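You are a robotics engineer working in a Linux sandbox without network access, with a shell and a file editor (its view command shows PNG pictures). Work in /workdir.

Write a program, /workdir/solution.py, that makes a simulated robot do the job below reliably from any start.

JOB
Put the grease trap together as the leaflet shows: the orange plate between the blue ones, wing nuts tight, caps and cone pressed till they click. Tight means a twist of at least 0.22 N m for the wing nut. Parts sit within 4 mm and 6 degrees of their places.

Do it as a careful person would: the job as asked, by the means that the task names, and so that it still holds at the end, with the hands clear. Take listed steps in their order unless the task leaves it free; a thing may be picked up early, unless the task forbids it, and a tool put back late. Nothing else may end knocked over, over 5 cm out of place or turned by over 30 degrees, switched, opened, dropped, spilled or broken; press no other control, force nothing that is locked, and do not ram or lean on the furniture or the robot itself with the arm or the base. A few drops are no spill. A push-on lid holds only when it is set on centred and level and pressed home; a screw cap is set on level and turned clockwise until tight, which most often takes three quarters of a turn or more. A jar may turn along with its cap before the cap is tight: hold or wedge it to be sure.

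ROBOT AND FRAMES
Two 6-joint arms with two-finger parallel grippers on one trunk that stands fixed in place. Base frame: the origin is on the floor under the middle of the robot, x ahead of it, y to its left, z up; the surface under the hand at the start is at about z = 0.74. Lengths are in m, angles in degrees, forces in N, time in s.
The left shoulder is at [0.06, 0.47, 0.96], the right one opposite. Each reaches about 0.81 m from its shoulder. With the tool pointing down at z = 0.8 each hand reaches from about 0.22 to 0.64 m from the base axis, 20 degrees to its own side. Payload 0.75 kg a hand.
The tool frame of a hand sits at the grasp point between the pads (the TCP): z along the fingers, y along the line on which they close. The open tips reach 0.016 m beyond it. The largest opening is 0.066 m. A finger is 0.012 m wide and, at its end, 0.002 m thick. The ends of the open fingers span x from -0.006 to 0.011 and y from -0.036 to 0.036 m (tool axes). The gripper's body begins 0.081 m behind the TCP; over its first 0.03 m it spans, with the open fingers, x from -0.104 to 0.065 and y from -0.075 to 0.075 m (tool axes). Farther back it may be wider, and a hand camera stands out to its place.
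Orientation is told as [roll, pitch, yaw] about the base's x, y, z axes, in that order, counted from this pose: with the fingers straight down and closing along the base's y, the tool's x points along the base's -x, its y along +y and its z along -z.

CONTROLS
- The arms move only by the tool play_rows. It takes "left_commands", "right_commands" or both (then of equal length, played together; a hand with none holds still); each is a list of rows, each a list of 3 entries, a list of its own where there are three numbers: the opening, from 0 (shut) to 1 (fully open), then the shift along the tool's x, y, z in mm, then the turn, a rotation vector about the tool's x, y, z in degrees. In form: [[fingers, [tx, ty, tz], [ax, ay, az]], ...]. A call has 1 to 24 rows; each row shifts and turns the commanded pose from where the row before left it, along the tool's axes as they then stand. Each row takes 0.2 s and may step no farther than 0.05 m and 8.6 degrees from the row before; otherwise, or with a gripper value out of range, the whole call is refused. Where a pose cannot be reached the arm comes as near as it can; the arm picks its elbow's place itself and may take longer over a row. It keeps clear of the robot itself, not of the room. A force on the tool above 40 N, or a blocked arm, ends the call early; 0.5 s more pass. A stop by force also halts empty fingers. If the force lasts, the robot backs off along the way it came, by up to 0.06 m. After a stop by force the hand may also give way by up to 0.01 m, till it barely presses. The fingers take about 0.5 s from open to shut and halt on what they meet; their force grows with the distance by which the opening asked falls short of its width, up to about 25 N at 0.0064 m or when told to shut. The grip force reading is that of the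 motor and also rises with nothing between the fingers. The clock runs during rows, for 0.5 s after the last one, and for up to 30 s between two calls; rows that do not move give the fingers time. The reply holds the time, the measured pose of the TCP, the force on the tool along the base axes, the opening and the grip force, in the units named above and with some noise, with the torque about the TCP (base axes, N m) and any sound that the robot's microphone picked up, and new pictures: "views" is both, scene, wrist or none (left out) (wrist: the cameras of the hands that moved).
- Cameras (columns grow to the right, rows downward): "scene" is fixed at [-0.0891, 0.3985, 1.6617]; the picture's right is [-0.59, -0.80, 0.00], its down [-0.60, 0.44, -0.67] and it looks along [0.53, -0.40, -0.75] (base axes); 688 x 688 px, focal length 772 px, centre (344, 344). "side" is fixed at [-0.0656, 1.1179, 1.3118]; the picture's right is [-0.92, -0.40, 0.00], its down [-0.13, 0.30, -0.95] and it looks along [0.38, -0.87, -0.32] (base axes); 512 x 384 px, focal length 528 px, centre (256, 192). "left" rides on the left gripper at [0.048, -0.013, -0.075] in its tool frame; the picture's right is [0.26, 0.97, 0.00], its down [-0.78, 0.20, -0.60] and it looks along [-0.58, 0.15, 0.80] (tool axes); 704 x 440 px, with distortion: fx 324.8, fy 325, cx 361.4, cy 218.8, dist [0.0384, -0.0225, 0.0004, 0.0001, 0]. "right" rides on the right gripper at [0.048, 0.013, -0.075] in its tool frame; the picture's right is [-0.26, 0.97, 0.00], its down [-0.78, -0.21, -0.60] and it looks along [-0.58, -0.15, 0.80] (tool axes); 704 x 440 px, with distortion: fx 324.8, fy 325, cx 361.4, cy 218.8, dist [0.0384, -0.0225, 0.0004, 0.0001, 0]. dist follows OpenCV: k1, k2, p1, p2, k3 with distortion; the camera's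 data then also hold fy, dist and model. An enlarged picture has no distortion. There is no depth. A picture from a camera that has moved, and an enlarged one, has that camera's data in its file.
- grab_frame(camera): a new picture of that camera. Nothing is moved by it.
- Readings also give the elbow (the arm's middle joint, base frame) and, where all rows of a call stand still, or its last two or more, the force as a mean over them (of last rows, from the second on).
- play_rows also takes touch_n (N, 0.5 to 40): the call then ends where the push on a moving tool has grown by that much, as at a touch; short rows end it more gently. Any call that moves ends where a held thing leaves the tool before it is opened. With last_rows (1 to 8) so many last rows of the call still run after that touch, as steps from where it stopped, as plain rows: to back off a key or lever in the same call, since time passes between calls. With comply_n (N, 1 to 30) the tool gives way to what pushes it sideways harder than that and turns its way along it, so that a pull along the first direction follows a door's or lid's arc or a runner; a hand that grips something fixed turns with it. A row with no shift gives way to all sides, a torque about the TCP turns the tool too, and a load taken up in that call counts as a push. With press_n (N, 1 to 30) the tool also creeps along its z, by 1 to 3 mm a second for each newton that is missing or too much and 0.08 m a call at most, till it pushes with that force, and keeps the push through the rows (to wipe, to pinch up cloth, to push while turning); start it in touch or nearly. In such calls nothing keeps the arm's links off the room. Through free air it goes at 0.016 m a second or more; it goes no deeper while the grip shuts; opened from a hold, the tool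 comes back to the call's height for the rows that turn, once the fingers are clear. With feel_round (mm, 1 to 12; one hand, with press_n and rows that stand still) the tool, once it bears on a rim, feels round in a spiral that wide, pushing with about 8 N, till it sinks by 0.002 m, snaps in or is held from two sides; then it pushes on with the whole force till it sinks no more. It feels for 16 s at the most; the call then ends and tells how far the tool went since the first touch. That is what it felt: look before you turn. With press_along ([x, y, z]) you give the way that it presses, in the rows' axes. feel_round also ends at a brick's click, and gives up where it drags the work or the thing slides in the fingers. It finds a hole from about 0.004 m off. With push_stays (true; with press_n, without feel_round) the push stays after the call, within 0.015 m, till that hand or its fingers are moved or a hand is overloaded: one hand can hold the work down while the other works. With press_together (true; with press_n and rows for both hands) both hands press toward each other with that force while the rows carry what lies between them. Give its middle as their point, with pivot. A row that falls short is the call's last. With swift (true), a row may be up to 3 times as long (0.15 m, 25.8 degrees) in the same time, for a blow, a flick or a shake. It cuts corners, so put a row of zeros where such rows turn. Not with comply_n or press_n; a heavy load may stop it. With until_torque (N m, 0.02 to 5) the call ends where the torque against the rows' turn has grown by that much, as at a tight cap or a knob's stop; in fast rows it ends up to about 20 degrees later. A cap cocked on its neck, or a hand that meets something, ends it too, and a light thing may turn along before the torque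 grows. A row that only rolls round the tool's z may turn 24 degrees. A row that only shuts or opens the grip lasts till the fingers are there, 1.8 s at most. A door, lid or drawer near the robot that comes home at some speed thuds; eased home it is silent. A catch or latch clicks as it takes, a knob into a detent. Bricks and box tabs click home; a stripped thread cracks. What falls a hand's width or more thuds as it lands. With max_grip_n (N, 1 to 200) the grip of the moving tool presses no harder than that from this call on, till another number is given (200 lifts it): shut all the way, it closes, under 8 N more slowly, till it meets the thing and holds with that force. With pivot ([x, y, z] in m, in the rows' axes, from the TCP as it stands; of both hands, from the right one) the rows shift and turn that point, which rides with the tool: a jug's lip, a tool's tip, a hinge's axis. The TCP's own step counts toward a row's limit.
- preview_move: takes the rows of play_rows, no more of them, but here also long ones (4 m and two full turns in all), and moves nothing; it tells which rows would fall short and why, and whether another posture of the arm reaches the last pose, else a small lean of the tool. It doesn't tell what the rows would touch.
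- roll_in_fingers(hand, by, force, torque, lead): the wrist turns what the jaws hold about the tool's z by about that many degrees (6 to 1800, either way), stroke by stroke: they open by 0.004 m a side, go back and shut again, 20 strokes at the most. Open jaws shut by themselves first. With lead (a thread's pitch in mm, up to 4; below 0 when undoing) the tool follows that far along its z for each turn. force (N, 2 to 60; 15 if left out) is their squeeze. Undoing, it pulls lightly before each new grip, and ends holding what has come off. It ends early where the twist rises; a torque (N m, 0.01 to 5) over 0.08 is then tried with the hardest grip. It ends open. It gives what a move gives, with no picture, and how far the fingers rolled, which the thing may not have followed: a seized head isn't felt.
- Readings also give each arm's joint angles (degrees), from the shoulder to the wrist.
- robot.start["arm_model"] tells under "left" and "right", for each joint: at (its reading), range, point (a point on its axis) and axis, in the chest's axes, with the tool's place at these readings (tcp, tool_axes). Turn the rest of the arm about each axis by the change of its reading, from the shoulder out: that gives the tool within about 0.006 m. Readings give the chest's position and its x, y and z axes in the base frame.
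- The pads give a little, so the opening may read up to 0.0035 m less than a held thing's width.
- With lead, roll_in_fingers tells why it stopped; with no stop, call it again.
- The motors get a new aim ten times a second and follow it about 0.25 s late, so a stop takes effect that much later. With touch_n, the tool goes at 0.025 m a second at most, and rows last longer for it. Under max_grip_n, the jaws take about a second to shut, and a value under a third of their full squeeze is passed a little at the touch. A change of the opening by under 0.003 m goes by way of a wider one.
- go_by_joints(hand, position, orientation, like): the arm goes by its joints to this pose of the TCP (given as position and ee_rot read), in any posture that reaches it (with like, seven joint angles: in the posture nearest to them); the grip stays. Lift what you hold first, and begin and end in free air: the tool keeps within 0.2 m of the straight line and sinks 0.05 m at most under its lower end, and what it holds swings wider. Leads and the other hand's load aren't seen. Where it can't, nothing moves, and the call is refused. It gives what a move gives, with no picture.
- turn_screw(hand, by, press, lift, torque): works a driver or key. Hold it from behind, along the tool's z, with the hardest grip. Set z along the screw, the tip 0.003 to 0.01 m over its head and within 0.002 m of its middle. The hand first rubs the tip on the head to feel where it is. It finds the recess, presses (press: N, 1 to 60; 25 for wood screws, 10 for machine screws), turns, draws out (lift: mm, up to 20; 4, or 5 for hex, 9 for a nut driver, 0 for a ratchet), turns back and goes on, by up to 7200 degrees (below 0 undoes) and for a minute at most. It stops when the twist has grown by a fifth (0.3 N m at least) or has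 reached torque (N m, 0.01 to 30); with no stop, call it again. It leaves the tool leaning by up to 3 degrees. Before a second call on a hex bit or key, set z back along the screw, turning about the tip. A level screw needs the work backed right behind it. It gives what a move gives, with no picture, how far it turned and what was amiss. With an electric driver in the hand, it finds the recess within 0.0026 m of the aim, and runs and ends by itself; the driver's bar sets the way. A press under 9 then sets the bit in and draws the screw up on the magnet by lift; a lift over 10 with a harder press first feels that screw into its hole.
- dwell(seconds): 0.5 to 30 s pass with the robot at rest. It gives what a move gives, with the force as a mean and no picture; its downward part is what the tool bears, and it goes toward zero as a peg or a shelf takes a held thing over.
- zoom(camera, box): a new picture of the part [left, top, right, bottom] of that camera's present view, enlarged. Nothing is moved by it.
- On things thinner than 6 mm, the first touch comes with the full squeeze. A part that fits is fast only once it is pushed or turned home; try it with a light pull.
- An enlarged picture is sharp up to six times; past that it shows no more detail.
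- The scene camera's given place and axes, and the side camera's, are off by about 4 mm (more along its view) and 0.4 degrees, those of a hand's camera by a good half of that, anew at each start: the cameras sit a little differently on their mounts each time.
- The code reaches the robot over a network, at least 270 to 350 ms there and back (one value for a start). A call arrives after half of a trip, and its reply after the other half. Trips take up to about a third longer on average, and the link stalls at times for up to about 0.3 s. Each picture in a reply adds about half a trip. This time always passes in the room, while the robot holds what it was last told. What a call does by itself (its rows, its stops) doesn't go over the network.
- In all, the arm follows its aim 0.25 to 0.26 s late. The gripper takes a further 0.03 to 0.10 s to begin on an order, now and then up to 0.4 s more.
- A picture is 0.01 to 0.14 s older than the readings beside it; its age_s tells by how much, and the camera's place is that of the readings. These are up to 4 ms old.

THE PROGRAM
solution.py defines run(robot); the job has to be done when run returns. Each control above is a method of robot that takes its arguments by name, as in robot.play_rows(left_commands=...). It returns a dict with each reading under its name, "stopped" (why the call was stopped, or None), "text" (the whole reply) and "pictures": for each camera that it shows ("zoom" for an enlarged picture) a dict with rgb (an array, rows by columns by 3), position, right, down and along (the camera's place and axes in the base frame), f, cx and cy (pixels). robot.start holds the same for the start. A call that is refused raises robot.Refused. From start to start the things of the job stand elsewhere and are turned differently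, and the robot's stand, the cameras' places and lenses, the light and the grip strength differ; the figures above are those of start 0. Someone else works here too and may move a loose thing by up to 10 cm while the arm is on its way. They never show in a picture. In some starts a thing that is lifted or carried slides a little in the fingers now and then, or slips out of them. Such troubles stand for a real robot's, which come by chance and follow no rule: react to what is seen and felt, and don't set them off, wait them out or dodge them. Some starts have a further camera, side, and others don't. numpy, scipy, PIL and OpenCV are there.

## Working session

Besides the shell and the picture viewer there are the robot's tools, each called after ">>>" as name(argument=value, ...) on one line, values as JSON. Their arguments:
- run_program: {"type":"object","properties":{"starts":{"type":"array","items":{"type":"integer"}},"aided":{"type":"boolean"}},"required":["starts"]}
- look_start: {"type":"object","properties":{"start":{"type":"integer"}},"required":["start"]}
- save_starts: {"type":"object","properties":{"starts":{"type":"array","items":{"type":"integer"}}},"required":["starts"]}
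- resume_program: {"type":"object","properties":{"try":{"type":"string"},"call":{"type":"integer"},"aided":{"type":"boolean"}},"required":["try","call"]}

Start 0 reads:
clock: 0.0
left_position: [0.3138, 0.1633, 1.0954]
left_ee_rot: [0.7, 0.6, -0.1]
left_wrist_force: [0.7, -0.9, -0.5]
left_torque: [0.04, -0.02, 0.04]
left_opening: 0.0659
left_grasp_force: 0.1
left_joint angles: [50.4, 8.9, 0.0, 71.9, 0.0, 100.1, 50.2]
left_elbow: [0.1261, 0.3897, 1.2463]
right_position: [0.3332, -0.1152, 1.0278]
right_ee_rot: [-0.8, 0.5, 0.3]
right_wrist_force: [-0.7, -0.6, -0.2]
right_torque: [-0.05, 0.0, -0.02]
right_opening: 0.0659
right_grasp_force: 0.0
right_joint angles: [52.5, 18.3, 0.0, 71.4, -0.1, 91.2, 52.2]
right_elbow: [0.1528, -0.3505, 1.2275]
chest position: [-0.0001, -0.0001, 0.96]
chest axes: [[1.0, 0.0004, 0.0], [-0.0004, 1.0, 0.0], [0.0, 0.0, 1.0]]
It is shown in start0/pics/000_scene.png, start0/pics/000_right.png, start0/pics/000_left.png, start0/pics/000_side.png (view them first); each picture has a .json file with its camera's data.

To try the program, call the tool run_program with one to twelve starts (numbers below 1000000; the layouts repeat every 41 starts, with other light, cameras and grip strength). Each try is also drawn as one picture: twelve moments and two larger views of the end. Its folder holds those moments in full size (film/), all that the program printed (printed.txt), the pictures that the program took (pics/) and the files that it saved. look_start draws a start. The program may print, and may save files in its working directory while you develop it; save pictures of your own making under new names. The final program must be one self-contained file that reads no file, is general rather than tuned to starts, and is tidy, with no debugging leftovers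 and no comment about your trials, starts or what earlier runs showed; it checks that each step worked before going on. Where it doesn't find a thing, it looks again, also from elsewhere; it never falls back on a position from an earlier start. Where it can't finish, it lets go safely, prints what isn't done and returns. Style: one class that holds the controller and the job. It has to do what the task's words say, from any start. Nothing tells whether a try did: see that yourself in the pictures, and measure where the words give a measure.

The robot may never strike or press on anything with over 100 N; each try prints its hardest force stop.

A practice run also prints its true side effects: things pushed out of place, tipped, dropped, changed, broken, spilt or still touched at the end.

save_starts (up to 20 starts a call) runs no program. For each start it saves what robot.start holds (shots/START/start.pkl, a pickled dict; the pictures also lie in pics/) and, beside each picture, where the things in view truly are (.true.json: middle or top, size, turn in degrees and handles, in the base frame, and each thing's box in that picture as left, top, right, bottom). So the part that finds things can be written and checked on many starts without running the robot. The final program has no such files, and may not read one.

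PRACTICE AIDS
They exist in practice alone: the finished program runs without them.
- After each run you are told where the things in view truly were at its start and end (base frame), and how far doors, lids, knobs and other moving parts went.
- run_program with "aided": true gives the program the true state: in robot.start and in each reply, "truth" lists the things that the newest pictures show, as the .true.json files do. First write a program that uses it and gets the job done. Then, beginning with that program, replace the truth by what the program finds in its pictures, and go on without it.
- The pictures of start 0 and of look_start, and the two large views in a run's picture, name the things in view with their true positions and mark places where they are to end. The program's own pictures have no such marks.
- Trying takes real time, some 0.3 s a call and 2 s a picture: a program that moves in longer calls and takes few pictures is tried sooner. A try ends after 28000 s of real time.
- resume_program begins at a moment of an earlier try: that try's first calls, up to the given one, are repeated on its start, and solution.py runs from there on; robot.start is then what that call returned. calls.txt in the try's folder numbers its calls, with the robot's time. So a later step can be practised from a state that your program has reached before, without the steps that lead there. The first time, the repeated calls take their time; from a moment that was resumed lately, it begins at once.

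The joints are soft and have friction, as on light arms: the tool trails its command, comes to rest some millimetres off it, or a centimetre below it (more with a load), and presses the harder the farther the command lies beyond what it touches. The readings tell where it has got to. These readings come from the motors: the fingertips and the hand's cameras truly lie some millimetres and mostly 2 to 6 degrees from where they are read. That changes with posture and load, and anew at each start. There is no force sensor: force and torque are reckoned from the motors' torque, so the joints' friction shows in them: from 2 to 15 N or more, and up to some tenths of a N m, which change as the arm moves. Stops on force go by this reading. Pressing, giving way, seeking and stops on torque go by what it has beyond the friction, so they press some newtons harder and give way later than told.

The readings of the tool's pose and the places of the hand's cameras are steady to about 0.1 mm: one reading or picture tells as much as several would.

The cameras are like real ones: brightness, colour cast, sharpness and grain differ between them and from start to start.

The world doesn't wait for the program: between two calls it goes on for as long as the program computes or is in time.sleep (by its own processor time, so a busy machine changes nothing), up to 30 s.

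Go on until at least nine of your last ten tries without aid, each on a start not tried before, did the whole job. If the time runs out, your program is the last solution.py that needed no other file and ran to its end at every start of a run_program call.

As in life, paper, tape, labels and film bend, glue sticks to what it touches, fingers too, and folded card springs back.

```bash
cd /workdir; ls -laR . | head -50; for f in start0/pics/*.json; do echo $f; cat $f; echo; done; nproc; free -g; python3 -V; pip list 2>/dev/null
```

```text
.:
total 16
drwxr-xr-x  4 agent agent 4096 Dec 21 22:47 .
drwxr-xr-x 22 root  root  4096 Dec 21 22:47 ..
drwxr-xr-x  2 agent agent 4096 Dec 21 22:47 pics
drwxr-xr-x  3 agent agent 4096 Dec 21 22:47 start0

./pics:
total 8
drwxr-xr-x 2 agent agent 4096 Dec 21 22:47 .
drwxr-xr-x 4 agent agent 4096 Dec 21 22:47 ..

./start0:
total 12
drwxr-xr-x 3 agent agent 4096 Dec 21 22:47 .
drwxr-xr-x 4 agent agent 4096 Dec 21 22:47 ..
drwxr-xr-x 2 agent agent 4096 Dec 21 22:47 pics

./start0/pics:
total 1648
drwxr-xr-x 2 agent agent   4096 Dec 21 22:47 .
drwxr-xr-x 3 agent agent   4096 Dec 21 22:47 ..
-rw-r--r-- 1 agent agent    275 Jan  1  1970 000_left.json
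-rw-r--r-- 1 agent agent 358499 Jan  1  1970 000_left.png
-rw-r--r-- 1 agent agent    278 Jan  1  1970 000_right.json
-rw-r--r-- 1 agent agent 370197 Jan  1  1970 000_right.png
-rw-r--r-- 1 agent agent    199 Jan  1  1970 000_scene.json
-rw-r--r-- 1 agent agent 641571 Jan  1  1970 000_scene.png
-rw-r--r-- 1 agent agent    198 Jan  1  1970 000_side.json
-rw-r--r-- 1 agent agent 283599 Jan  1  1970 000_side.png
start0/pics/000_left.json
{"position": [0.2672, 0.1511, 1.1702], "right": [-0.2545, 0.967, 0.0159], "down": [0.7823, 0.1962, 0.5912], "along": [0.5686, 0.1628, -0.8063], "f": 324.8, "cx": 361.4, "cy": 218.8, "fy": 325.0, "dist": [0.0384, -0.0225, 0.0004, 0.0001, 0], "model": "radial", "age_s": 0.031}
start0/pics/000_right.json
{"position": [0.2866, -0.1016, 1.1027], "right": [0.2508, 0.9679, -0.0144], "down": [0.7817, -0.1937, 0.5928], "along": [0.5711, -0.1599, -0.8052], "f": 324.8, "cx": 361.4, "cy": 218.8, "fy": 325.0, "dist": [0.0384, -0.0225, 0.0004, 0.0001, 0], "model": "radial", "age_s": 0.03}
start0/pics/000_scene.json
{"position": [-0.0891, 0.3985, 1.6617], "right": [-0.5941, -0.8044, 0.0], "down": [-0.6007, 0.4437, -0.665], "along": [0.5349, -0.3951, -0.7468], "f": 772.4, "cx": 344.0, "cy": 344.0, "age_s": 0.093}
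start0/pics/000_side.json
{"position": [-0.0656, 1.1179, 1.3118], "right": [-0.9172, -0.3983, 0.0], "down": [-0.1286, 0.2962, -0.9464], "along": [0.377, -0.8681, -0.323], "f": 527.5, "cx": 256.0, "cy": 192.0, "age_s": 0.097}
2
               total        used        free      shared  buff/cache   available
Mem:               3           0           3           0           0           3
Swap:              0           0           0
Python 3.13.15
```

View /workdir/start0/pics/000_scene.png

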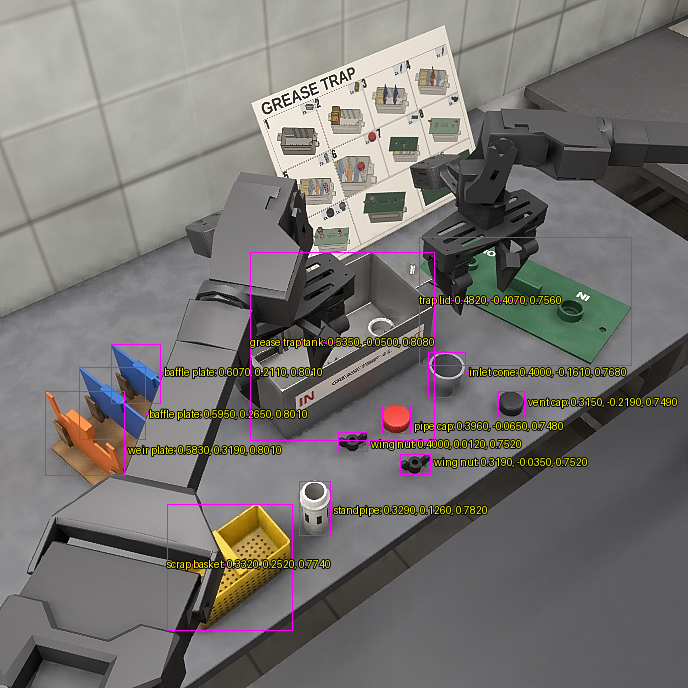

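View /workdir/start0/pics/000_right.png

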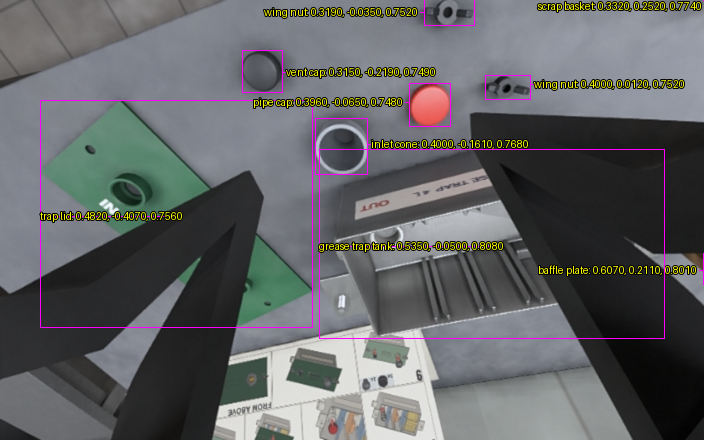

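View /workdir/start0/pics/000_left.png

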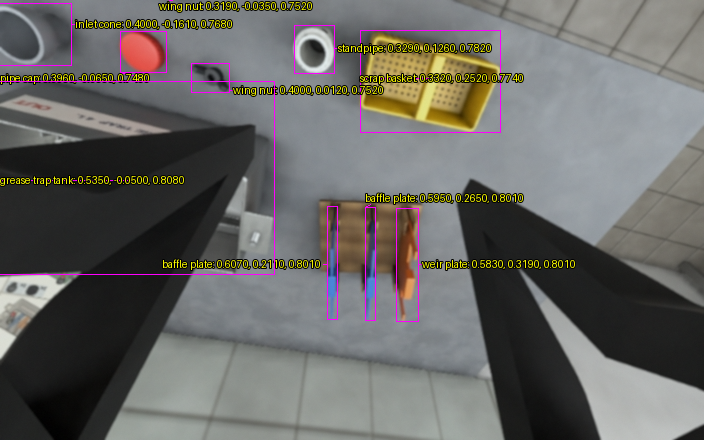

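View /workdir/start0/pics/000_side.png

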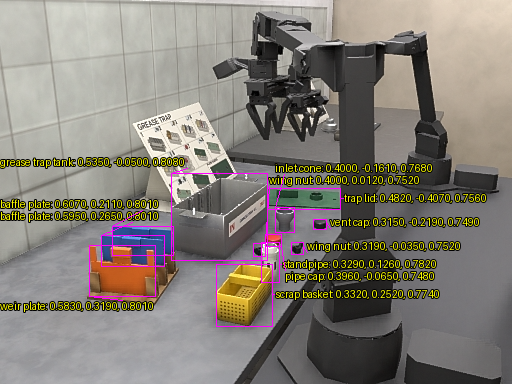

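>>> save_starts(starts=[0,1,2,3,4,5,6,7,8,9,10,11,12,13,14,15,16,17,18,19])

```text
shots/0: start.pkl, pics/000_scene.true.json, pics/000_right.true.json, pics/000_left.true.json, pics/000_side.true.json
shots/1: start.pkl, pics/000_scene.true.json, pics/000_right.true.json, pics/000_left.true.json, pics/000_side.true.json
shots/2: start.pkl, pics/000_scene.true.json, pics/000_right.true.json, pics/000_left.true.json, pics/000_side.true.json
shots/3: start.pkl, pics/000_scene.true.json, pics/000_right.true.json, pics/000_left.true.json, pics/000_side.true.json
shots/4: start.pkl, pics/000_scene.true.json, pics/000_right.true.json, pics/000_left.true.json, pics/000_side.true.json
shots/5: start.pkl, pics/000_scene.true.json, pics/000_right.true.json, pics/000_left.true.json, pics/000_side.true.json
shots/6: start.pkl, pics/000_scene.true.json, pics/000_right.true.json, pics/000_left.true.json, pics/000_side.true.json
shots/7: start.pkl, pics/000_scene.true.json, pics/000_right.true.json, pics/000_left.true.json, pics/000_side.true.json
shots/8: start.pkl, pics/000_scene.true.json, pics/000_right.true.json, pics/000_left.true.json, pics/000_side.true.json
shots/9: start.pkl, pics/000_scene.true.json, pics/000_right.true.json, pics/000_left.true.json, pics/000_side.true.json
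shots/10: start.pkl, pics/000_scene.true.json, pics/000_right.true.json, pics/000_left.true.json, pics/000_side.true.json
shots/11: start.pkl, pics/000_scene.true.json, pics/000_right.true.json, pics/000_left.true.json, pics/000_side.true.json
shots/12: start.pkl, pics/000_scene.true.json, pics/000_right.true.json, pics/000_left.true.json, pics/000_side.true.json
shots/13: start.pkl, pics/000_scene.true.json, pics/000_right.true.json, pics/000_left.true.json, pics/000_side.true.json
shots/14: start.pkl, pics/000_scene.true.json, pics/000_right.true.json, pics/000_left.true.json, pics/000_side.true.json
shots/15: start.pkl, pics/000_scene.true.json, pics/000_right.true.json, pics/000_left.true.json, pics/000_side.true.json
shots/16: start.pkl, pics/000_scene.true.json, pics/000_right.true.json, pics/000_left.true.json, pics/000_side.true.json
shots/17: start.pkl, pics/000_scene.true.json, pics/000_right.true.json, pics/000_left.true.json, pics/000_side.true.json
shots/18: start.pkl, pics/000_scene.true.json, pics/000_right.true.json, pics/000_left.true.json, pics/000_side.true.json
shots/19: start.pkl, pics/000_scene.true.json, pics/000_right.true.json, pics/000_left.true.json, pics/000_side.true.json
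```

```bash
cd /workdir; python3 -c "
import numpy, scipy, PIL, cv2
print(numpy.__version__, scipy.__version__, PIL.__version__, cv2.__version__)
import pkgutil
print([m.name for m in pkgutil.iter_modules() if not m.name.startswith('_')])
"; which gcc g++ cc; ls shots shots/0 shots/0/pics
```

```text
2.3.5 1.16.1 12.3.0 4.12.0
['cv2', 'robot_link', 'abc', 'antigravity', 'argparse', 'ast', 'asyncio', 'base64', 'bdb', 'bisect', 'bz2', 'cProfile', 'calendar', 'cmd', 'code', 'codecs', 'codeop', 'collections', 'colorsys', 'compileall', 'concurrent', 'configparser', 'contextlib', 'contextvars', 'copy', 'copyreg', 'csv', 'ctypes', 'curses', 'dataclasses', 'datetime', 'dbm', 'decimal', 'difflib', 'dis', 'doctest', 'email', 'encodings', 'ensurepip', 'enum', 'filecmp', 'fileinput', 'fnmatch', 'fractions', 'ftplib', 'functools', 'genericpath', 'getopt', 'getpass', 'gettext', 'glob', 'graphlib', 'gzip', 'hashlib', 'heapq', 'hmac', 'html', 'http', 'idlelib', 'imaplib', 'importlib', 'inspect', 'io', 'ipaddress', 'json', 'keyword', 'linecache', 'locale', 'logging', 'lzma', 'mailbox', 'mimetypes', 'modulefinder', 'multiprocessing', 'netrc', 'ntpath', 'nturl2path', 'numbers', 'opcode', 'operator', 'optparse', 'os', 'pathlib', 'pdb', 'pickle', 'pickletools', 'pkgutil', 'platform', 'plistlib', 'poplib', 'posixpath', 'pprint', 'profile', 'pstats', 'pty', 'py_compile', 'pyclbr', 'pydoc', 'pydoc_data', 'queue', 'quopri', 'random', 're', 'reprlib', 'rlcompleter', 'runpy', 'sched', 'secrets', 'selectors', 'shelve', 'shlex', 'shutil', 'signal', 'site', 'smtplib', 'socket', 'socketserver', 'sqlite3', 'sre_compile', 'sre_constants', 'sre_parse', 'ssl', 'stat', 'statistics', 'string', 'stringprep', 'struct', 'subprocess', 'symtable', 'sysconfig', 'tabnanny', 'tarfile', 'tempfile', 'test', 'textwrap',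 'this', 'threading', 'timeit', 'tkinter', 'token', 'tokenize', 'tomllib', 'trace', 'traceback', 'tracemalloc', 'tty', 'turtle', 'turtledemo', 'types', 'typing', 'unittest', 'urllib', 'uuid', 'venv', 'warnings', 'wave', 'weakref', 'webbrowser', 'wsgiref', 'xml', 'xmlrpc', 'zipapp', 'zipfile', 'zipimport', 'zoneinfo', 'array', 'binascii', 'cmath', 'fcntl', 'grp', 'math', 'mmap', 'pyexpat', 'readline', 'resource', 'select', 'syslog', 'termios', 'unicodedata', 'xxlimited', 'xxlimited_35', 'xxsubtype', 'zlib', 'OpenGL', 'PIL', 'absl', 'etils', 'fsspec', 'glfw', 'importlib_resources', 'mujoco', 'numpy', 'scipy', 'typing_extensions', 'zipp']
shots:
0
1
10
11
12
13
14
15
16
17
18
19
2
3
4
5
6
7
8
9

shots/0:
pics
start.pkl

shots/0/pics:
000_left.json
000_left.png
000_left.true.json
000_right.json
000_right.png
000_right.true.json
000_scene.json
000_scene.png
000_scene.true.json
000_side.json
000_side.png
000_side.true.jsonwhich: no gcc in (/usr/local/sbin:/usr/local/bin:/usr/sbin:/usr/bin:/sbin:/bin)
which: no g++ in (/usr/local/sbin:/usr/local/bin:/usr/sbin:/usr/bin:/sbin:/bin)
which: no cc in (/usr/local/sbin:/usr/local/bin:/usr/sbin:/usr/bin:/sbin:/bin)
```

```bash
cd /workdir; cat shots/0/pics/000_scene.true.json; echo; python3 -c "
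import pickle, numpy as np
s=pickle.load(open('shots/0/start.pkl','rb'))
for k,v in s.items():
    if k=='pictures':
        for c,p in v.items(): print(c,{kk:(vv if kk!='rgb' else vv.shape) for kk,vv in p.items()})
    else: print(k,':',v)
"
```

```text
{"time_s": 0.0, "things": [{"name": "baffle plate", "centre": [0.595, 0.265, 0.801], "size": [0.012, 0.141, 0.106], "yaw": -77.0, "tilt": 0, "foot_top_z": [0.748, 0.853], "box": [79, 367, 145, 439]}, {"name": "weir plate", "centre": [0.583, 0.319, 0.801], "size": [0.012, 0.141, 0.106], "yaw": -77.0, "tilt": 0, "foot_top_z": [0.748, 0.853], "box": [45, 391, 124, 475]}, {"name": "baffle plate", "centre": [0.607, 0.211, 0.801], "size": [0.012, 0.141, 0.106], "yaw": -77.0, "tilt": 0, "foot_top_z": [0.748, 0.853], "box": [111, 344, 160, 403]}, {"name": "scrap basket", "centre": [0.332, 0.252, 0.774], "size": [0.072, 0.138, 0.068], "yaw": 4.0, "tilt": 0, "foot_top_z": [0.74, 0.808], "box": [167, 504, 292, 630]}, {"name": "standpipe", "centre": [0.329, 0.126, 0.782], "size": [0.039, 0.039, 0.085], "yaw": -107.0, "tilt": 0, "foot_top_z": [0.74, 0.825], "box": [299, 481, 330, 535]}, {"name": "trap lid", "centre": [0.482, -0.407, 0.756], "size": [0.336, 0.154, 0.033], "yaw": 16.0, "tilt": 0, "foot_top_z": [0.74, 0.773], "box": [419, 237, 631, 365]}, {"name": "pipe cap", "centre": [0.396, -0.065, 0.748], "size": [0.041, 0.041, 0.017], "yaw": 107.0, "tilt": 0, "foot_top_z": [0.74, 0.757], "box": [382, 405, 410, 433]}, {"name": "wing nut", "centre": [0.4, 0.012, 0.752], "size": [0.042, 0.019, 0.024], "yaw": 68.0, "tilt": 0, "foot_top_z": [0.74, 0.764], "box": [338, 432, 367, 451]}, {"name": "wing nut", "centre": [0.319, -0.035, 0.752], "size": [0.042, 0.019, 0.024], "yaw": -110.0, "tilt": 0, "foot_top_z": [0.74, 0.764], "box": [400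, 454, 430, 474]}, {"name": "inlet cone", "centre": [0.4, -0.161, 0.768], "size": [0.052, 0.052, 0.056], "yaw": 75.0, "tilt": 0, "foot_top_z": [0.74, 0.796], "box": [428, 352, 465, 397]}, {"name": "vent cap", "centre": [0.315, -0.219, 0.749], "size": [0.036, 0.036, 0.018], "yaw": -128.0, "tilt": 0, "foot_top_z": [0.74, 0.758], "box": [498, 391, 524, 417]}, {"name": "grease trap tank", "centre": [0.535, -0.05, 0.808], "size": [0.336, 0.15, 0.137], "yaw": -90.0, "tilt": 0, "foot_top_z": [0.74, 0.877], "box": [250, 252, 434, 440]}]}
stopped : None
text : clock: 0.0
left_position: [0.3138, 0.1633, 1.0954]
left_ee_rot: [0.7, 0.6, -0.1]
left_wrist_force: [0.7, -0.9, -0.5]
left_torque: [0.04, -0.02, 0.04]
left_opening: 0.0659
left_grasp_force: 0.1
left_joint angles: [50.4, 8.9, 0.0, 71.9, 0.0, 100.1, 50.2]
left_elbow: [0.1261, 0.3897, 1.2463]
right_position: [0.3332, -0.1152, 1.0278]
right_ee_rot: [-0.8, 0.5, 0.3]
right_wrist_force: [-0.7, -0.6, -0.2]
right_torque: [-0.05, 0.0, -0.02]
right_opening: 0.0659
right_grasp_force: 0.0
right_joint angles: [52.5, 18.3, 0.0, 71.4, -0.1, 91.2, 52.2]
right_elbow: [0.1528, -0.3505, 1.2275]
chest position: [-0.0001, -0.0001, 0.96]
chest axes: [[1.0, 0.0004, 0.0], [-0.0004, 1.0, 0.0], [0.0, 0.0, 1.0]]
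clock : 0.0
left_position : [0.3138, 0.1633, 1.0954]
left_ee_rot : [0.7, 0.6, -0.1]
left_wrist_force : [0.7, -0.9, -0.5]
left_torque : [0.04, -0.02, 0.04]
left_opening : 0.0659
left_grasp_force : 0.1
left_joint angles : [50.4, 8.9, 0.0, 71.9, 0.0, 100.1, 50.2]
left_elbow : [0.1261, 0.3897, 1.2463]
right_position : [0.3332, -0.1152, 1.0278]
right_ee_rot : [-0.8, 0.5, 0.3]
right_wrist_force : [-0.7, -0.6, -0.2]
right_torque : [-0.05, 0.0, -0.02]
right_opening : 0.0659
right_grasp_force : 0.0
right_joint angles : [52.5, 18.3, 0.0, 71.4, -0.1, 91.2, 52.2]
right_elbow : [0.1528, -0.3505, 1.2275]
chest position : [-0.0001, -0.0001, 0.96]
chest axes : [[1.0, 0.0004, 0.0], [-0.0004, 1.0, 0.0], [0.0, 0.0, 1.0]]
scene {'position': array([-0.0891,  0.3985,  1.6617]), 'right': array([-0.5941, -0.8044,  0.    ]), 'down': array([-0.6007,  0.4437, -0.665 ]), 'along': array([ 0.5349, -0.3951, -0.7468]), 'f': 772.4, 'cx': 344.0, 'cy': 344.0, 'age_s': 0.093, 'rgb': (688, 688, 3)}
right {'position': array([ 0.2866, -0.1016,  1.1027]), 'right': array([ 0.2508,  0.9679, -0.0144]), 'down': array([ 0.7817, -0.1937,  0.5928]), 'along': array([ 0.5711, -0.1599, -0.8052]), 'f': 324.8, 'cx': 361.4, 'cy': 218.8, 'fy': 325.0, 'dist': array([ 0.0384, -0.0225,  0.0004,  0.0001,  0.    ]), 'model': 'radial', 'age_s': 0.03, 'rgb': (440, 704, 3)}
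left {'position': array([0.2672, 0.1511, 1.1702]), 'right': array([-0.2545,  0.967 ,  0.0159]), 'down': array([0.7823, 0.1962, 0.5912]), 'along': array([ 0.5686,  0.1628, -0.8063]), 'f': 324.8, 'cx': 361.4, 'cy': 218.8, 'fy': 325.0, 'dist': array([ 0.0384, -0.0225,  0.0004,  0.0001,  0.    ]), 'model': 'radial', 'age_s': 0.031, 'rgb': (440, 704, 3)}
side {'position': array([-0.0656,  1.1179,  1.3118]), 'right': array([-0.9172, -0.3983,  0.    ]), 'down': array([-0.1286,  0.2962, -0.9464]), 'along': array([ 0.377 , -0.8681, -0.323 ]), 'f': 527.5, 'cx': 256.0, 'cy': 192.0, 'age_s': 0.097, 'rgb': (384, 512, 3)}
arm_model : {'left': {'at': [50.41, 8.93, 0.0, 71.89, 0.0, 100.14, 50.23], 'range': [[-175.0, 175.0], [-104.0, 70.0], [0.0, 0.0], [2.0, 178.0], [-175.0, 175.0], [-105.0, 126.0], [-175.0, 175.0]], 'point': [[0.06, 0.47, -0.048], [0.06, 0.47, 0.0], [0.06, 0.47, 0.0], [0.1272, 0.3888, 0.2871], [0.253, 0.2366, 0.319], [0.3159, 0.1605, 0.335], [0.3148, 0.1619, 0.2303]], 'axis': [[0.0, 0.0, -1.0], [0.7707, 0.6372, 0.0], [0.0, 0.0, 0.0], [0.7707, 0.6372, 0.0], [-0.6291, 0.7608, -0.1596], [0.7707, 0.6372, 0.0], [0.0107, -0.0129, 0.9999]], 'slides': [False, False, False, False, False, False, False], 'tcp': [0.3138, 0.1631, 0.1353], 'tool_axes': [[-0.9999, 0.0023, 0.0099], [0.0024, 0.9999, 0.0129], [-0.0099, 0.0129, -0.9999]]}, 'right': {'at': [52.47, 18.29, 0.0, 71.42, -0.08, 91.19, 52.16], 'range': [[-175.0, 175.0], [-104.0, 70.0], [0.0, 0.0], [2.0, 178.0], [-175.0, 175.0], [-105.0, 126.0], [-175.0, 175.0]], 'point': [[0.06, -0.47, -0.0481], [0.06, -0.47, 0.0], [0.06, -0.47, 0.0], [0.1518, -0.3505, 0.2661], [0.2737, -0.1919, 0.2671], [0.3346, -0.1126, 0.2676], [0.3337, -0.114, 0.1629]], 'axis': [[0.0, 0.0, 1.0], [-0.793, 0.6092, 0.0], [0.0, 0.0, 0.0], [-0.793, 0.6092, 0.0],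 [0.6092, 0.793, 0.0049], [-0.793, 0.6092, -0.0013], [-0.0087, -0.0134, -0.9999]], 'slides': [False, False, False, False, False, False, False], 'tcp': [0.3329, -0.1153, 0.0679], 'tool_axes': [[-1.0, -0.0045, 0.0079], [-0.0046, 0.9999, -0.0134], [-0.0079, -0.0134, -0.9999]]}}
```

>>> save_starts(starts=[20,21,22,23,24,25,26,27,28,29,30,31,32,33,34,35,36,37,38,39])

```text
shots/20: start.pkl, pics/000_scene.true.json, pics/000_right.true.json, pics/000_left.true.json, pics/000_side.true.json
shots/21: start.pkl, pics/000_scene.true.json, pics/000_right.true.json, pics/000_left.true.json, pics/000_side.true.json
shots/22: start.pkl, pics/000_scene.true.json, pics/000_right.true.json, pics/000_left.true.json, pics/000_side.true.json
shots/23: start.pkl, pics/000_scene.true.json, pics/000_right.true.json, pics/000_left.true.json, pics/000_side.true.json
shots/24: start.pkl, pics/000_scene.true.json, pics/000_right.true.json, pics/000_left.true.json, pics/000_side.true.json
shots/25: start.pkl, pics/000_scene.true.json, pics/000_right.true.json, pics/000_left.true.json, pics/000_side.true.json
shots/26: start.pkl, pics/000_scene.true.json, pics/000_right.true.json, pics/000_left.true.json, pics/000_side.true.json
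shots/27: start.pkl, pics/000_scene.true.json, pics/000_right.true.json, pics/000_left.true.json, pics/000_side.true.json
shots/28: start.pkl, pics/000_scene.true.json, pics/000_right.true.json, pics/000_left.true.json, pics/000_side.true.json
shots/29: start.pkl, pics/000_scene.true.json, pics/000_right.true.json, pics/000_left.true.json, pics/000_side.true.json
shots/30: start.pkl, pics/000_scene.true.json, pics/000_right.true.json, pics/000_left.true.json, pics/000_side.true.json
shots/31: start.pkl, pics/000_scene.true.json, pics/000_right.true.json, pics/000_left.true.json, pics/000_side.true.json
shots/32: start.pkl, pics/000_scene.true.json, pics/000_right.true.json, pics/000_left.true.json, pics/000_side.true.json
shots/33: start.pkl, pics/000_scene.true.json, pics/000_right.true.json, pics/000_left.true.json, pics/000_side.true.json
shots/34: start.pkl, pics/000_scene.true.json, pics/000_right.true.json, pics/000_left.true.json, pics/000_side.true.json
shots/35: start.pkl, pics/000_scene.true.json, pics/000_right.true.json, pics/000_left.true.json, pics/000_side.true.json
shots/36: start.pkl, pics/000_scene.true.json, pics/000_right.true.json, pics/000_left.true.json, pics/000_side.true.json
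shots/37: start.pkl, pics/000_scene.true.json, pics/000_right.true.json, pics/000_left.true.json, pics/000_side.true.json
shots/38: start.pkl, pics/000_scene.true.json, pics/000_right.true.json, pics/000_left.true.json, pics/000_side.true.json
shots/39: start.pkl, pics/000_scene.true.json, pics/000_right.true.json, pics/000_left.true.json, pics/000_side.true.json
```

>>> save_starts(starts=[40,41,42,43,44,45,46,47,48,49,50,51,52,53,54,55,56,57,58,59])

```text
shots/40: start.pkl, pics/000_scene.true.json, pics/000_right.true.json, pics/000_left.true.json, pics/000_side.true.json
shots/41: start.pkl, pics/000_scene.true.json, pics/000_right.true.json, pics/000_left.true.json, pics/000_side.true.json
shots/42: start.pkl, pics/000_scene.true.json, pics/000_right.true.json, pics/000_left.true.json, pics/000_side.true.json
shots/43: start.pkl, pics/000_scene.true.json, pics/000_right.true.json, pics/000_left.true.json, pics/000_side.true.json
shots/44: start.pkl, pics/000_scene.true.json, pics/000_right.true.json, pics/000_left.true.json, pics/000_side.true.json
shots/45: start.pkl, pics/000_scene.true.json, pics/000_right.true.json, pics/000_left.true.json, pics/000_side.true.json
shots/46: start.pkl, pics/000_scene.true.json, pics/000_right.true.json, pics/000_left.true.json, pics/000_side.true.json
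shots/47: start.pkl, pics/000_scene.true.json, pics/000_right.true.json, pics/000_left.true.json, pics/000_side.true.json
shots/48: start.pkl, pics/000_scene.true.json, pics/000_right.true.json, pics/000_left.true.json, pics/000_side.true.json
shots/49: start.pkl, pics/000_scene.true.json, pics/000_right.true.json, pics/000_left.true.json, pics/000_side.true.json
shots/50: start.pkl, pics/000_scene.true.json, pics/000_right.true.json, pics/000_left.true.json, pics/000_side.true.json
shots/51: start.pkl, pics/000_scene.true.json, pics/000_right.true.json, pics/000_left.true.json, pics/000_side.true.json
shots/52: start.pkl, pics/000_scene.true.json, pics/000_right.true.json, pics/000_left.true.json, pics/000_side.true.json
shots/53: start.pkl, pics/000_scene.true.json, pics/000_right.true.json, pics/000_left.true.json, pics/000_side.true.json
shots/54: start.pkl, pics/000_scene.true.json, pics/000_right.true.json, pics/000_left.true.json, pics/000_side.true.json
shots/55: start.pkl, pics/000_scene.true.json, pics/000_right.true.json, pics/000_left.true.json, pics/000_side.true.json
shots/56: start.pkl, pics/000_scene.true.json, pics/000_right.true.json, pics/000_left.true.json, pics/000_side.true.json
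shots/57: start.pkl, pics/000_scene.true.json, pics/000_right.true.json, pics/000_left.true.json, pics/000_side.true.json
shots/58: start.pkl, pics/000_scene.true.json, pics/000_right.true.json, pics/000_left.true.json, pics/000_side.true.json
shots/59: start.pkl, pics/000_scene.true.json, pics/000_right.true.json, pics/000_left.true.json, pics/000_side.true.json
```

```bash
cd /workdir; mkdir -p tmp; cat > tmp/mont.py <<'E'
import pickle, numpy as np, cv2, json
ims=[]
for i in range(1,13):
    s=pickle.load(open(f'shots/{i}/start.pkl','rb'))
    im=s['pictures']['scene']['rgb'][:,:,::-1].copy()
    cv2.putText(im,str(i),(10,30),0,1,(0,0,255),2)
    ims.append(cv2.resize(im,(480,480),interpolation=cv2.INTER_AREA))
cv2.imwrite('tmp/m.png',np.vstack([np.hstack(ims[i*4:i*4+4]) for i in range(3)]))
for i in range(41):
    t=json.load(open(f'shots/{i}/pics/000_scene.true.json'))['things']
    print(i,' | '.join(f"{x['name'].split()[-1][:4] if x['name'][0] not in 'pvw' else x['name'][:4]} {x['centre'][0]:.2f} {x['centre'][1]:.2f} {x['yaw']:.0f}" for x in t))
E
python3 tmp/mont.py
```

```text
0 plat 0.59 0.27 -77 | weir 0.58 0.32 -77 | plat 0.61 0.21 -77 | bask 0.33 0.25 4 | stan 0.33 0.13 -107 | lid 0.48 -0.41 16 | pipe 0.40 -0.07 107 | wing 0.40 0.01 68 | wing 0.32 -0.04 -110 | cone 0.40 -0.16 75 | vent 0.32 -0.22 -128 | tank 0.54 -0.05 -90
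1 plat 0.66 0.24 -90 | weir 0.66 0.30 -90 | plat 0.66 0.19 -90 | bask 0.44 0.20 120 | stan 0.39 0.01 63 | lid 0.47 -0.50 102 | pipe 0.39 -0.07 117 | wing 0.33 -0.07 171 | wing 0.33 -0.25 -97 | cone 0.39 -0.15 98 | vent 0.40 -0.27 -143 | tank 0.54 -0.05 -90
2 plat 0.71 0.26 -124 | weir 0.74 0.31 -124 | plat 0.68 0.22 -124 | bask 0.42 0.03 0 | stan 0.42 0.21 -23 | lid 0.53 -0.43 5 | pipe 0.45 -0.09 97 | wing 0.36 -0.07 -172 | wing 0.34 -0.13 -96 | cone 0.45 -0.18 -69 | vent 0.45 -0.30 -93 | tank 0.58 -0.05 -90
3 plat 0.63 0.30 -127 | weir 0.67 0.35 -127 | plat 0.60 0.26 -127 | bask 0.45 0.26 12 | stan 0.37 0.13 -153 | lid 0.45 -0.43 29 | pipe 0.36 -0.03 130 | wing 0.40 0.03 151 | wing 0.30 -0.14 -84 | cone 0.39 -0.17 -168 | vent 0.32 -0.20 84 | tank 0.54 -0.05 -90 | bloc 0.63 0.30 -127
4 plat 0.64 0.28 -61 | weir 0.61 0.33 -61 | plat 0.67 0.24 -61 | bask 0.45 0.21 -17 | stan 0.33 0.14 7 | lid 0.51 -0.42 -34 | pipe 0.39 0.00 118 | wing 0.30 0.03 -101 | wing 0.31 -0.11 -43 | cone 0.41 -0.15 83 | vent 0.34 -0.17 -94 | tank 0.54 -0.05 -90
5 plat 0.55 0.30 -52 | weir 0.51 0.34 -52 | plat 0.58 0.26 -52 | bask 0.33 0.23 41 | stan 0.37 0.04 -15 | lid 0.45 -0.44 2 | pipe 0.41 -0.04 86 | wing 0.31 -0.03 -74 | wing 0.29 -0.15 -72 | cone 0.39 -0.17 83 | vent 0.40 -0.27 10 | tank 0.54 -0.05 -90 | bloc 0.55 0.30 -52
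6 plat 0.63 0.27 -109 | weir 0.65 0.32 -109 | plat 0.61 0.22 -109 | bask 0.42 0.14 176 | stan 0.40 -0.24 67 | lid 0.58 -0.45 -175 | pipe 0.50 -0.07 -119 | wing 0.42 -0.05 -119 | wing 0.41 -0.18 16 | cone 0.48 -0.15 97 | vent 0.59 -0.26 78 | tank 0.64 -0.05 -90
7 plat 0.65 0.16 -113 | weir 0.67 0.21 -113 | plat 0.63 0.11 -113 | bask 0.41 0.14 -68 | stan 0.31 -0.32 70 | lid 0.47 -0.54 23 | pipe 0.40 -0.10 114 | wing 0.33 -0.07 -107 | wing 0.31 -0.21 -28 | cone 0.41 -0.28 89 | vent 0.39 -0.37 70 | tank 0.54 -0.15 -90
8 plat 0.59 0.22 -96 | weir 0.59 0.27 -96 | plat 0.58 0.16 -96 | bask 0.45 0.01 29 | stan 0.43 0.16 149 | lid 0.56 -0.47 -161 | pipe 0.52 -0.13 84 | wing 0.42 -0.15 39 | wing 0.43 -0.21 -52 | cone 0.50 -0.20 -90 | vent 0.45 -0.27 111 | tank 0.64 -0.10 -90 | bloc 0.59 0.22 -96
9 plat 0.61 0.31 -106 | weir 0.63 0.36 -106 | plat 0.59 0.25 -106 | bask 0.41 0.11 -48 | stan 0.43 0.31 156 | lid 0.53 -0.36 4 | pipe 0.46 -0.05 96 | wing 0.36 -0.00 -92 | wing 0.33 -0.12 -77 | cone 0.44 -0.12 74 | vent 0.51 -0.22 -159 | tank 0.58 0.00 -90
10 plat 0.73 0.29 -129 | weir 0.77 0.34 -129 | plat 0.70 0.25 -129 | bask 0.51 0.30 -96 | stan 0.37 -0.18 33 | lid 0.54 -0.35 -16 | pipe 0.45 -0.05 172 | wing 0.47 0.03 -103 | wing 0.36 0.01 56 | cone 0.45 -0.13 100 | vent 0.35 -0.07 130 | tank 0.58 0.00 -90
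11 plat 0.61 0.30 -61 | weir 0.58 0.35 -61 | plat 0.64 0.25 -61 | bask 0.35 0.00 -101 | stan 0.42 0.25 -77 | lid 0.44 -0.45 -170 | pipe 0.39 -0.09 105 | wing 0.32 -0.09 -80 | wing 0.31 -0.15 -71 | cone 0.40 -0.17 86 | vent 0.37 -0.27 58 | tank 0.54 -0.05 -90
12 plat 0.66 0.22 -70 | weir 0.64 0.27 -70 | plat 0.68 0.17 -70 | bask 0.41 0.24 -118 | stan 0.42 -0.04 -34 | lid 0.46 -0.57 -66 | pipe 0.45 -0.12 -58 | wing 0.34 -0.11 -113 | wing 0.35 -0.24 -124 | cone 0.44 -0.21 94 | vent 0.45 -0.29 -63 | tank 0.58 -0.10 -90
13 plat 0.57 0.15 -123 | weir 0.60 0.20 -123 | plat 0.54 0.10 -123 | bask 0.30 0.09 48 | stan 0.29 -0.09 -40 | lid 0.46 -0.57 -7 | pipe 0.30 -0.18 -162 | wing 0.32 -0.26 95 | wing 0.29 -0.34 -102 | cone 0.47 -0.37 104 | vent 0.35 -0.33 87 | tank 0.48 -0.15 -90
14 plat 0.57 0.31 -106 | weir 0.58 0.36 -106 | plat 0.56 0.25 -106 | bask 0.37 0.24 79 | stan 0.38 0.02 30 | lid 0.45 -0.40 -3 | pipe 0.42 -0.05 81 | wing 0.30 -0.04 -117 | wing 0.31 -0.22 -53 | cone 0.40 -0.16 88 | vent 0.32 -0.11 67 | tank 0.54 -0.05 -90 | bloc 0.57 0.31 -106
15 plat 0.64 0.24 -109 | weir 0.66 0.29 -109 | plat 0.62 0.18 -109 | bask 0.42 0.21 -5 | stan 0.31 -0.23 -81 | lid 0.43 -0.50 -71 | pipe 0.42 -0.07 38 | wing 0.38 0.01 153 | wing 0.33 -0.14 45 | cone 0.41 -0.15 94 | vent 0.40 -0.27 112 | tank 0.54 -0.05 -90
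16 plat 0.58 0.26 -63 | weir 0.55 0.30 -63 | plat 0.60 0.21 -63 | bask 0.39 0.18 148 | stan 0.39 0.00 32 | lid 0.50 -0.52 171 | pipe 0.45 -0.07 -41 | wing 0.37 -0.12 -105 | wing 0.39 -0.28 -88 | cone 0.46 -0.21 93 | vent 0.49 -0.34 115 | tank 0.58 -0.10 -90
17 plat 0.71 0.29 -85 | weir 0.70 0.34 -85 | plat 0.71 0.23 -85 | bask 0.46 0.22 29 | stan 0.39 0.06 -143 | lid 0.50 -0.49 -54 | pipe 0.46 -0.07 83 | wing 0.43 -0.00 -93 | wing 0.39 -0.07 -60 | cone 0.46 -0.15 93 | vent 0.40 -0.21 -176 | tank 0.58 -0.05 -90
18 plat 0.46 0.28 -93 | weir 0.46 0.33 -93 | plat 0.45 0.22 -93 | bask 0.31 0.12 -10 | stan 0.33 0.26 -25 | lid 0.46 -0.50 -27 | pipe 0.37 -0.05 78 | wing 0.35 0.00 -160 | wing 0.30 -0.26 -112 | cone 0.36 -0.18 87 | vent 0.27 -0.18 71 | tank 0.48 -0.05 -90 | bloc 0.46 0.28 -93
19 plat 0.59 0.21 -63 | weir 0.57 0.26 -63 | plat 0.61 0.16 -63 | bask 0.43 0.01 -177 | stan 0.39 -0.31 -1 | lid 0.57 -0.46 178 | pipe 0.48 -0.12 85 | wing 0.42 -0.14 -93 | wing 0.40 -0.21 -106 | cone 0.50 -0.20 102 | vent 0.57 -0.33 91 | tank 0.64 -0.10 -90
20 plat 0.59 0.37 -109 | weir 0.60 0.42 -109 | plat 0.57 0.32 -109 | bask 0.37 0.17 -172 | stan 0.47 0.14 72 | lid 0.49 -0.31 -8 | pipe 0.45 -0.02 -98 | wing 0.47 0.06 -93 | wing 0.37 0.00 39 | cone 0.45 -0.10 88 | vent 0.38 -0.14 32 | tank 0.58 0.00 -90
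21 plat 0.62 0.36 -82 | weir 0.61 0.41 -82 | plat 0.63 0.31 -82 | bask 0.41 0.10 83 | stan 0.49 0.22 -67 | lid 0.53 -0.39 -9 | pipe 0.45 -0.01 56 | wing 0.37 -0.00 8 | wing 0.34 -0.08 -52 | cone 0.44 -0.12 105 | vent 0.51 -0.22 14 | tank 0.58 0.00 -90
22 plat 0.57 0.34 -79 | weir 0.56 0.40 -79 | plat 0.58 0.29 -79 | bask 0.39 0.30 85 | stan 0.32 -0.22 19 | lid 0.48 -0.41 -24 | pipe 0.38 -0.05 105 | wing 0.34 0.04 -125 | wing 0.29 -0.07 -102 | cone 0.38 -0.13 72 | vent 0.30 -0.16 -116 | tank 0.54 0.00 -90 | bloc 0.57 0.34 -79
23 plat 0.62 0.36 -104 | weir 0.63 0.42 -104 | plat 0.61 0.31 -104 | bask 0.40 0.34 -27 | stan 0.40 0.12 119 | lid 0.47 -0.37 88 | pipe 0.37 0.01 71 | wing 0.30 0.12 -94 | wing 0.33 -0.09 30 | cone 0.40 -0.06 94 | vent 0.41 -0.13 82 | tank 0.54 0.05 -90
24 plat 0.56 0.22 -94 | weir 0.56 0.27 -94 | plat 0.55 0.16 -94 | bask 0.40 0.00 -61 | stan 0.41 0.20 -141 | lid 0.53 -0.45 -11 | pipe 0.44 -0.13 81 | wing 0.34 -0.14 -110 | wing 0.36 -0.28 -87 | cone 0.44 -0.22 73 | vent 0.49 -0.30 -88 | tank 0.58 -0.10 -90
25 plat 0.61 0.37 -124 | weir 0.64 0.42 -124 | plat 0.57 0.33 -124 | bask 0.44 0.38 -178 | stan 0.37 0.18 -30 | lid 0.47 -0.34 174 | pipe 0.36 0.08 86 | wing 0.30 0.05 -107 | wing 0.30 -0.07 -47 | cone 0.38 -0.08 96 | vent 0.42 -0.17 -109 | tank 0.54 0.05 -90 | bloc 0.61 0.37 -124
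26 plat 0.55 0.15 -84 | weir 0.55 0.21 -84 | plat 0.56 0.10 -84 | bask 0.38 0.02 177 | stan 0.47 0.00 54 | lid 0.54 -0.61 25 | pipe 0.45 -0.21 -5 | wing 0.36 -0.11 174 | wing 0.38 -0.28 -92 | cone 0.45 -0.28 96 | vent 0.49 -0.41 7 | tank 0.58 -0.15 -90
27 plat 0.68 0.29 -80 | weir 0.67 0.35 -80 | plat 0.69 0.24 -80 | bask 0.35 0.10 -101 | stan 0.48 0.26 -13 | lid 0.49 -0.46 -116 | pipe 0.40 -0.04 105 | wing 0.34 -0.01 162 | wing 0.31 -0.14 -89 | cone 0.40 -0.17 130 | vent 0.40 -0.24 107 | tank 0.54 -0.05 -90
28 plat 0.61 0.23 -80 | weir 0.60 0.28 -80 | plat 0.62 0.17 -80 | bask 0.41 0.22 167 | stan 0.32 0.04 110 | lid 0.46 -0.46 -154 | pipe 0.41 -0.05 81 | wing 0.41 0.04 -125 | wing 0.30 -0.10 -144 | cone 0.40 -0.16 81 | vent 0.31 -0.16 -72 | tank 0.54 -0.05 -90
29 plat 0.64 0.34 -100 | weir 0.65 0.39 -100 | plat 0.63 0.28 -100 | bask 0.40 0.08 68 | stan 0.46 0.34 87 | lid 0.52 -0.44 -35 | pipe 0.46 -0.07 104 | wing 0.38 -0.03 -73 | wing 0.35 -0.17 -85 | cone 0.45 -0.15 76 | vent 0.54 -0.22 -19 | tank 0.58 0.00 -90
30 plat 0.64 0.27 -96 | weir 0.65 0.32 -96 | plat 0.63 0.21 -96 | bask 0.36 0.09 133 | stan 0.45 0.30 31 | lid 0.47 -0.43 3 | pipe 0.38 -0.04 108 | wing 0.31 -0.02 -89 | wing 0.32 -0.20 -59 | cone 0.41 -0.17 96 | vent 0.53 -0.27 123 | tank 0.54 -0.05 -90
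31 plat 0.61 0.29 -60 | weir 0.58 0.34 -60 | plat 0.64 0.24 -60 | bask 0.37 0.09 155 | stan 0.37 0.28 -40 | lid 0.39 -0.50 -77 | pipe 0.40 -0.04 107 | wing 0.34 -0.05 -144 | wing 0.31 -0.13 -175 | cone 0.41 -0.16 100 | vent 0.32 -0.20 125 | tank 0.54 -0.05 -90
32 plat 0.66 0.24 -69 | weir 0.64 0.29 -69 | plat 0.68 0.19 -69 | bask 0.41 0.23 47 | stan 0.40 0.03 -56 | lid 0.53 -0.48 -69 | pipe 0.43 -0.04 75 | wing 0.36 -0.04 -81 | wing 0.36 -0.14 -69 | cone 0.44 -0.16 111 | vent 0.45 -0.25 102 | tank 0.58 -0.05 -90 | bloc 0.66 0.24 -69
33 plat 0.65 0.22 -91 | weir 0.65 0.28 -91 | plat 0.65 0.17 -91 | bask 0.40 0.16 147 | stan 0.34 0.04 71 | lid 0.52 -0.40 -168 | pipe 0.46 -0.08 79 | wing 0.35 -0.03 164 | wing 0.39 -0.11 -98 | cone 0.45 -0.18 82 | vent 0.38 -0.22 74 | tank 0.58 -0.05 -90
34 plat 0.66 0.24 -118 | weir 0.68 0.29 -118 | plat 0.63 0.20 -118 | bask 0.45 0.21 175 | stan 0.38 0.01 56 | lid 0.50 -0.54 63 | pipe 0.44 -0.10 90 | wing 0.37 -0.13 -134 | wing 0.37 -0.26 -110 | cone 0.46 -0.20 87 | vent 0.46 -0.26 -65 | tank 0.58 -0.10 -90
35 plat 0.72 0.25 -105 | weir 0.73 0.30 -105 | plat 0.70 0.20 -105 | bask 0.53 0.16 124 | stan 0.57 -0.32 -27 | lid 0.60 -0.48 13 | pipe 0.47 -0.08 85 | wing 0.42 -0.05 -92 | wing 0.41 -0.18 -45 | cone 0.50 -0.25 -91 | vent 0.43 -0.31 -62
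36 plat 0.68 0.39 -75 | weir 0.66 0.45 -75 | plat 0.69 0.34 -75 | bask 0.48 0.41 -157 | stan 0.45 0.22 90 | lid 0.53 -0.35 172 | pipe 0.45 0.02 -94 | wing 0.40 0.02 -82 | wing 0.39 -0.13 -44 | cone 0.45 -0.05 90 | vent 0.48 -0.19 108 | tank 0.58 0.05 -90
37 plat 0.66 0.24 -93 | weir 0.66 0.29 -93 | plat 0.66 0.18 -93 | bask 0.39 0.04 -89 | stan 0.44 0.14 105 | lid 0.47 -0.51 -95 | pipe 0.45 -0.12 96 | wing 0.39 -0.07 -121 | wing 0.37 -0.15 95 | cone 0.45 -0.23 120 | vent 0.46 -0.30 92 | tank 0.58 -0.10 -90
38 plat 0.65 0.17 -93 | weir 0.66 0.23 -93 | plat 0.65 0.12 -93 | bask 0.43 0.18 162 | stan 0.43 0.06 -103 | lid 0.51 -0.47 -7 | pipe 0.45 -0.08 65 | wing 0.42 -0.02 -82 | wing 0.36 -0.16 167 | cone 0.45 -0.20 80 | vent 0.38 -0.24 78 | tank 0.58 -0.10 -90
39 plat 0.60 0.35 -64 | weir 0.57 0.41 -64 | plat 0.62 0.31 -64 | bask 0.35 0.26 -75 | stan 0.39 -0.24 24 | lid 0.49 -0.47 -143 | pipe 0.36 -0.01 120 | wing 0.30 0.00 67 | wing 0.31 -0.11 -66 | cone 0.41 -0.10 90 | vent 0.35 -0.17 -38 | tank 0.54 0.00 -90
40 plat 0.71 0.35 -121 | weir 0.74 0.40 -121 | plat 0.69 0.30 -121 | bask 0.42 0.28 109 | stan 0.46 0.42 -171 | lid 0.51 -0.33 -10 | pipe 0.43 0.04 -142 | wing 0.36 0.09 -116 | wing 0.34 -0.10 -59 | cone 0.46 -0.08 101 | vent 0.47 -0.16 59 | tank 0.58 0.05 -90
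```

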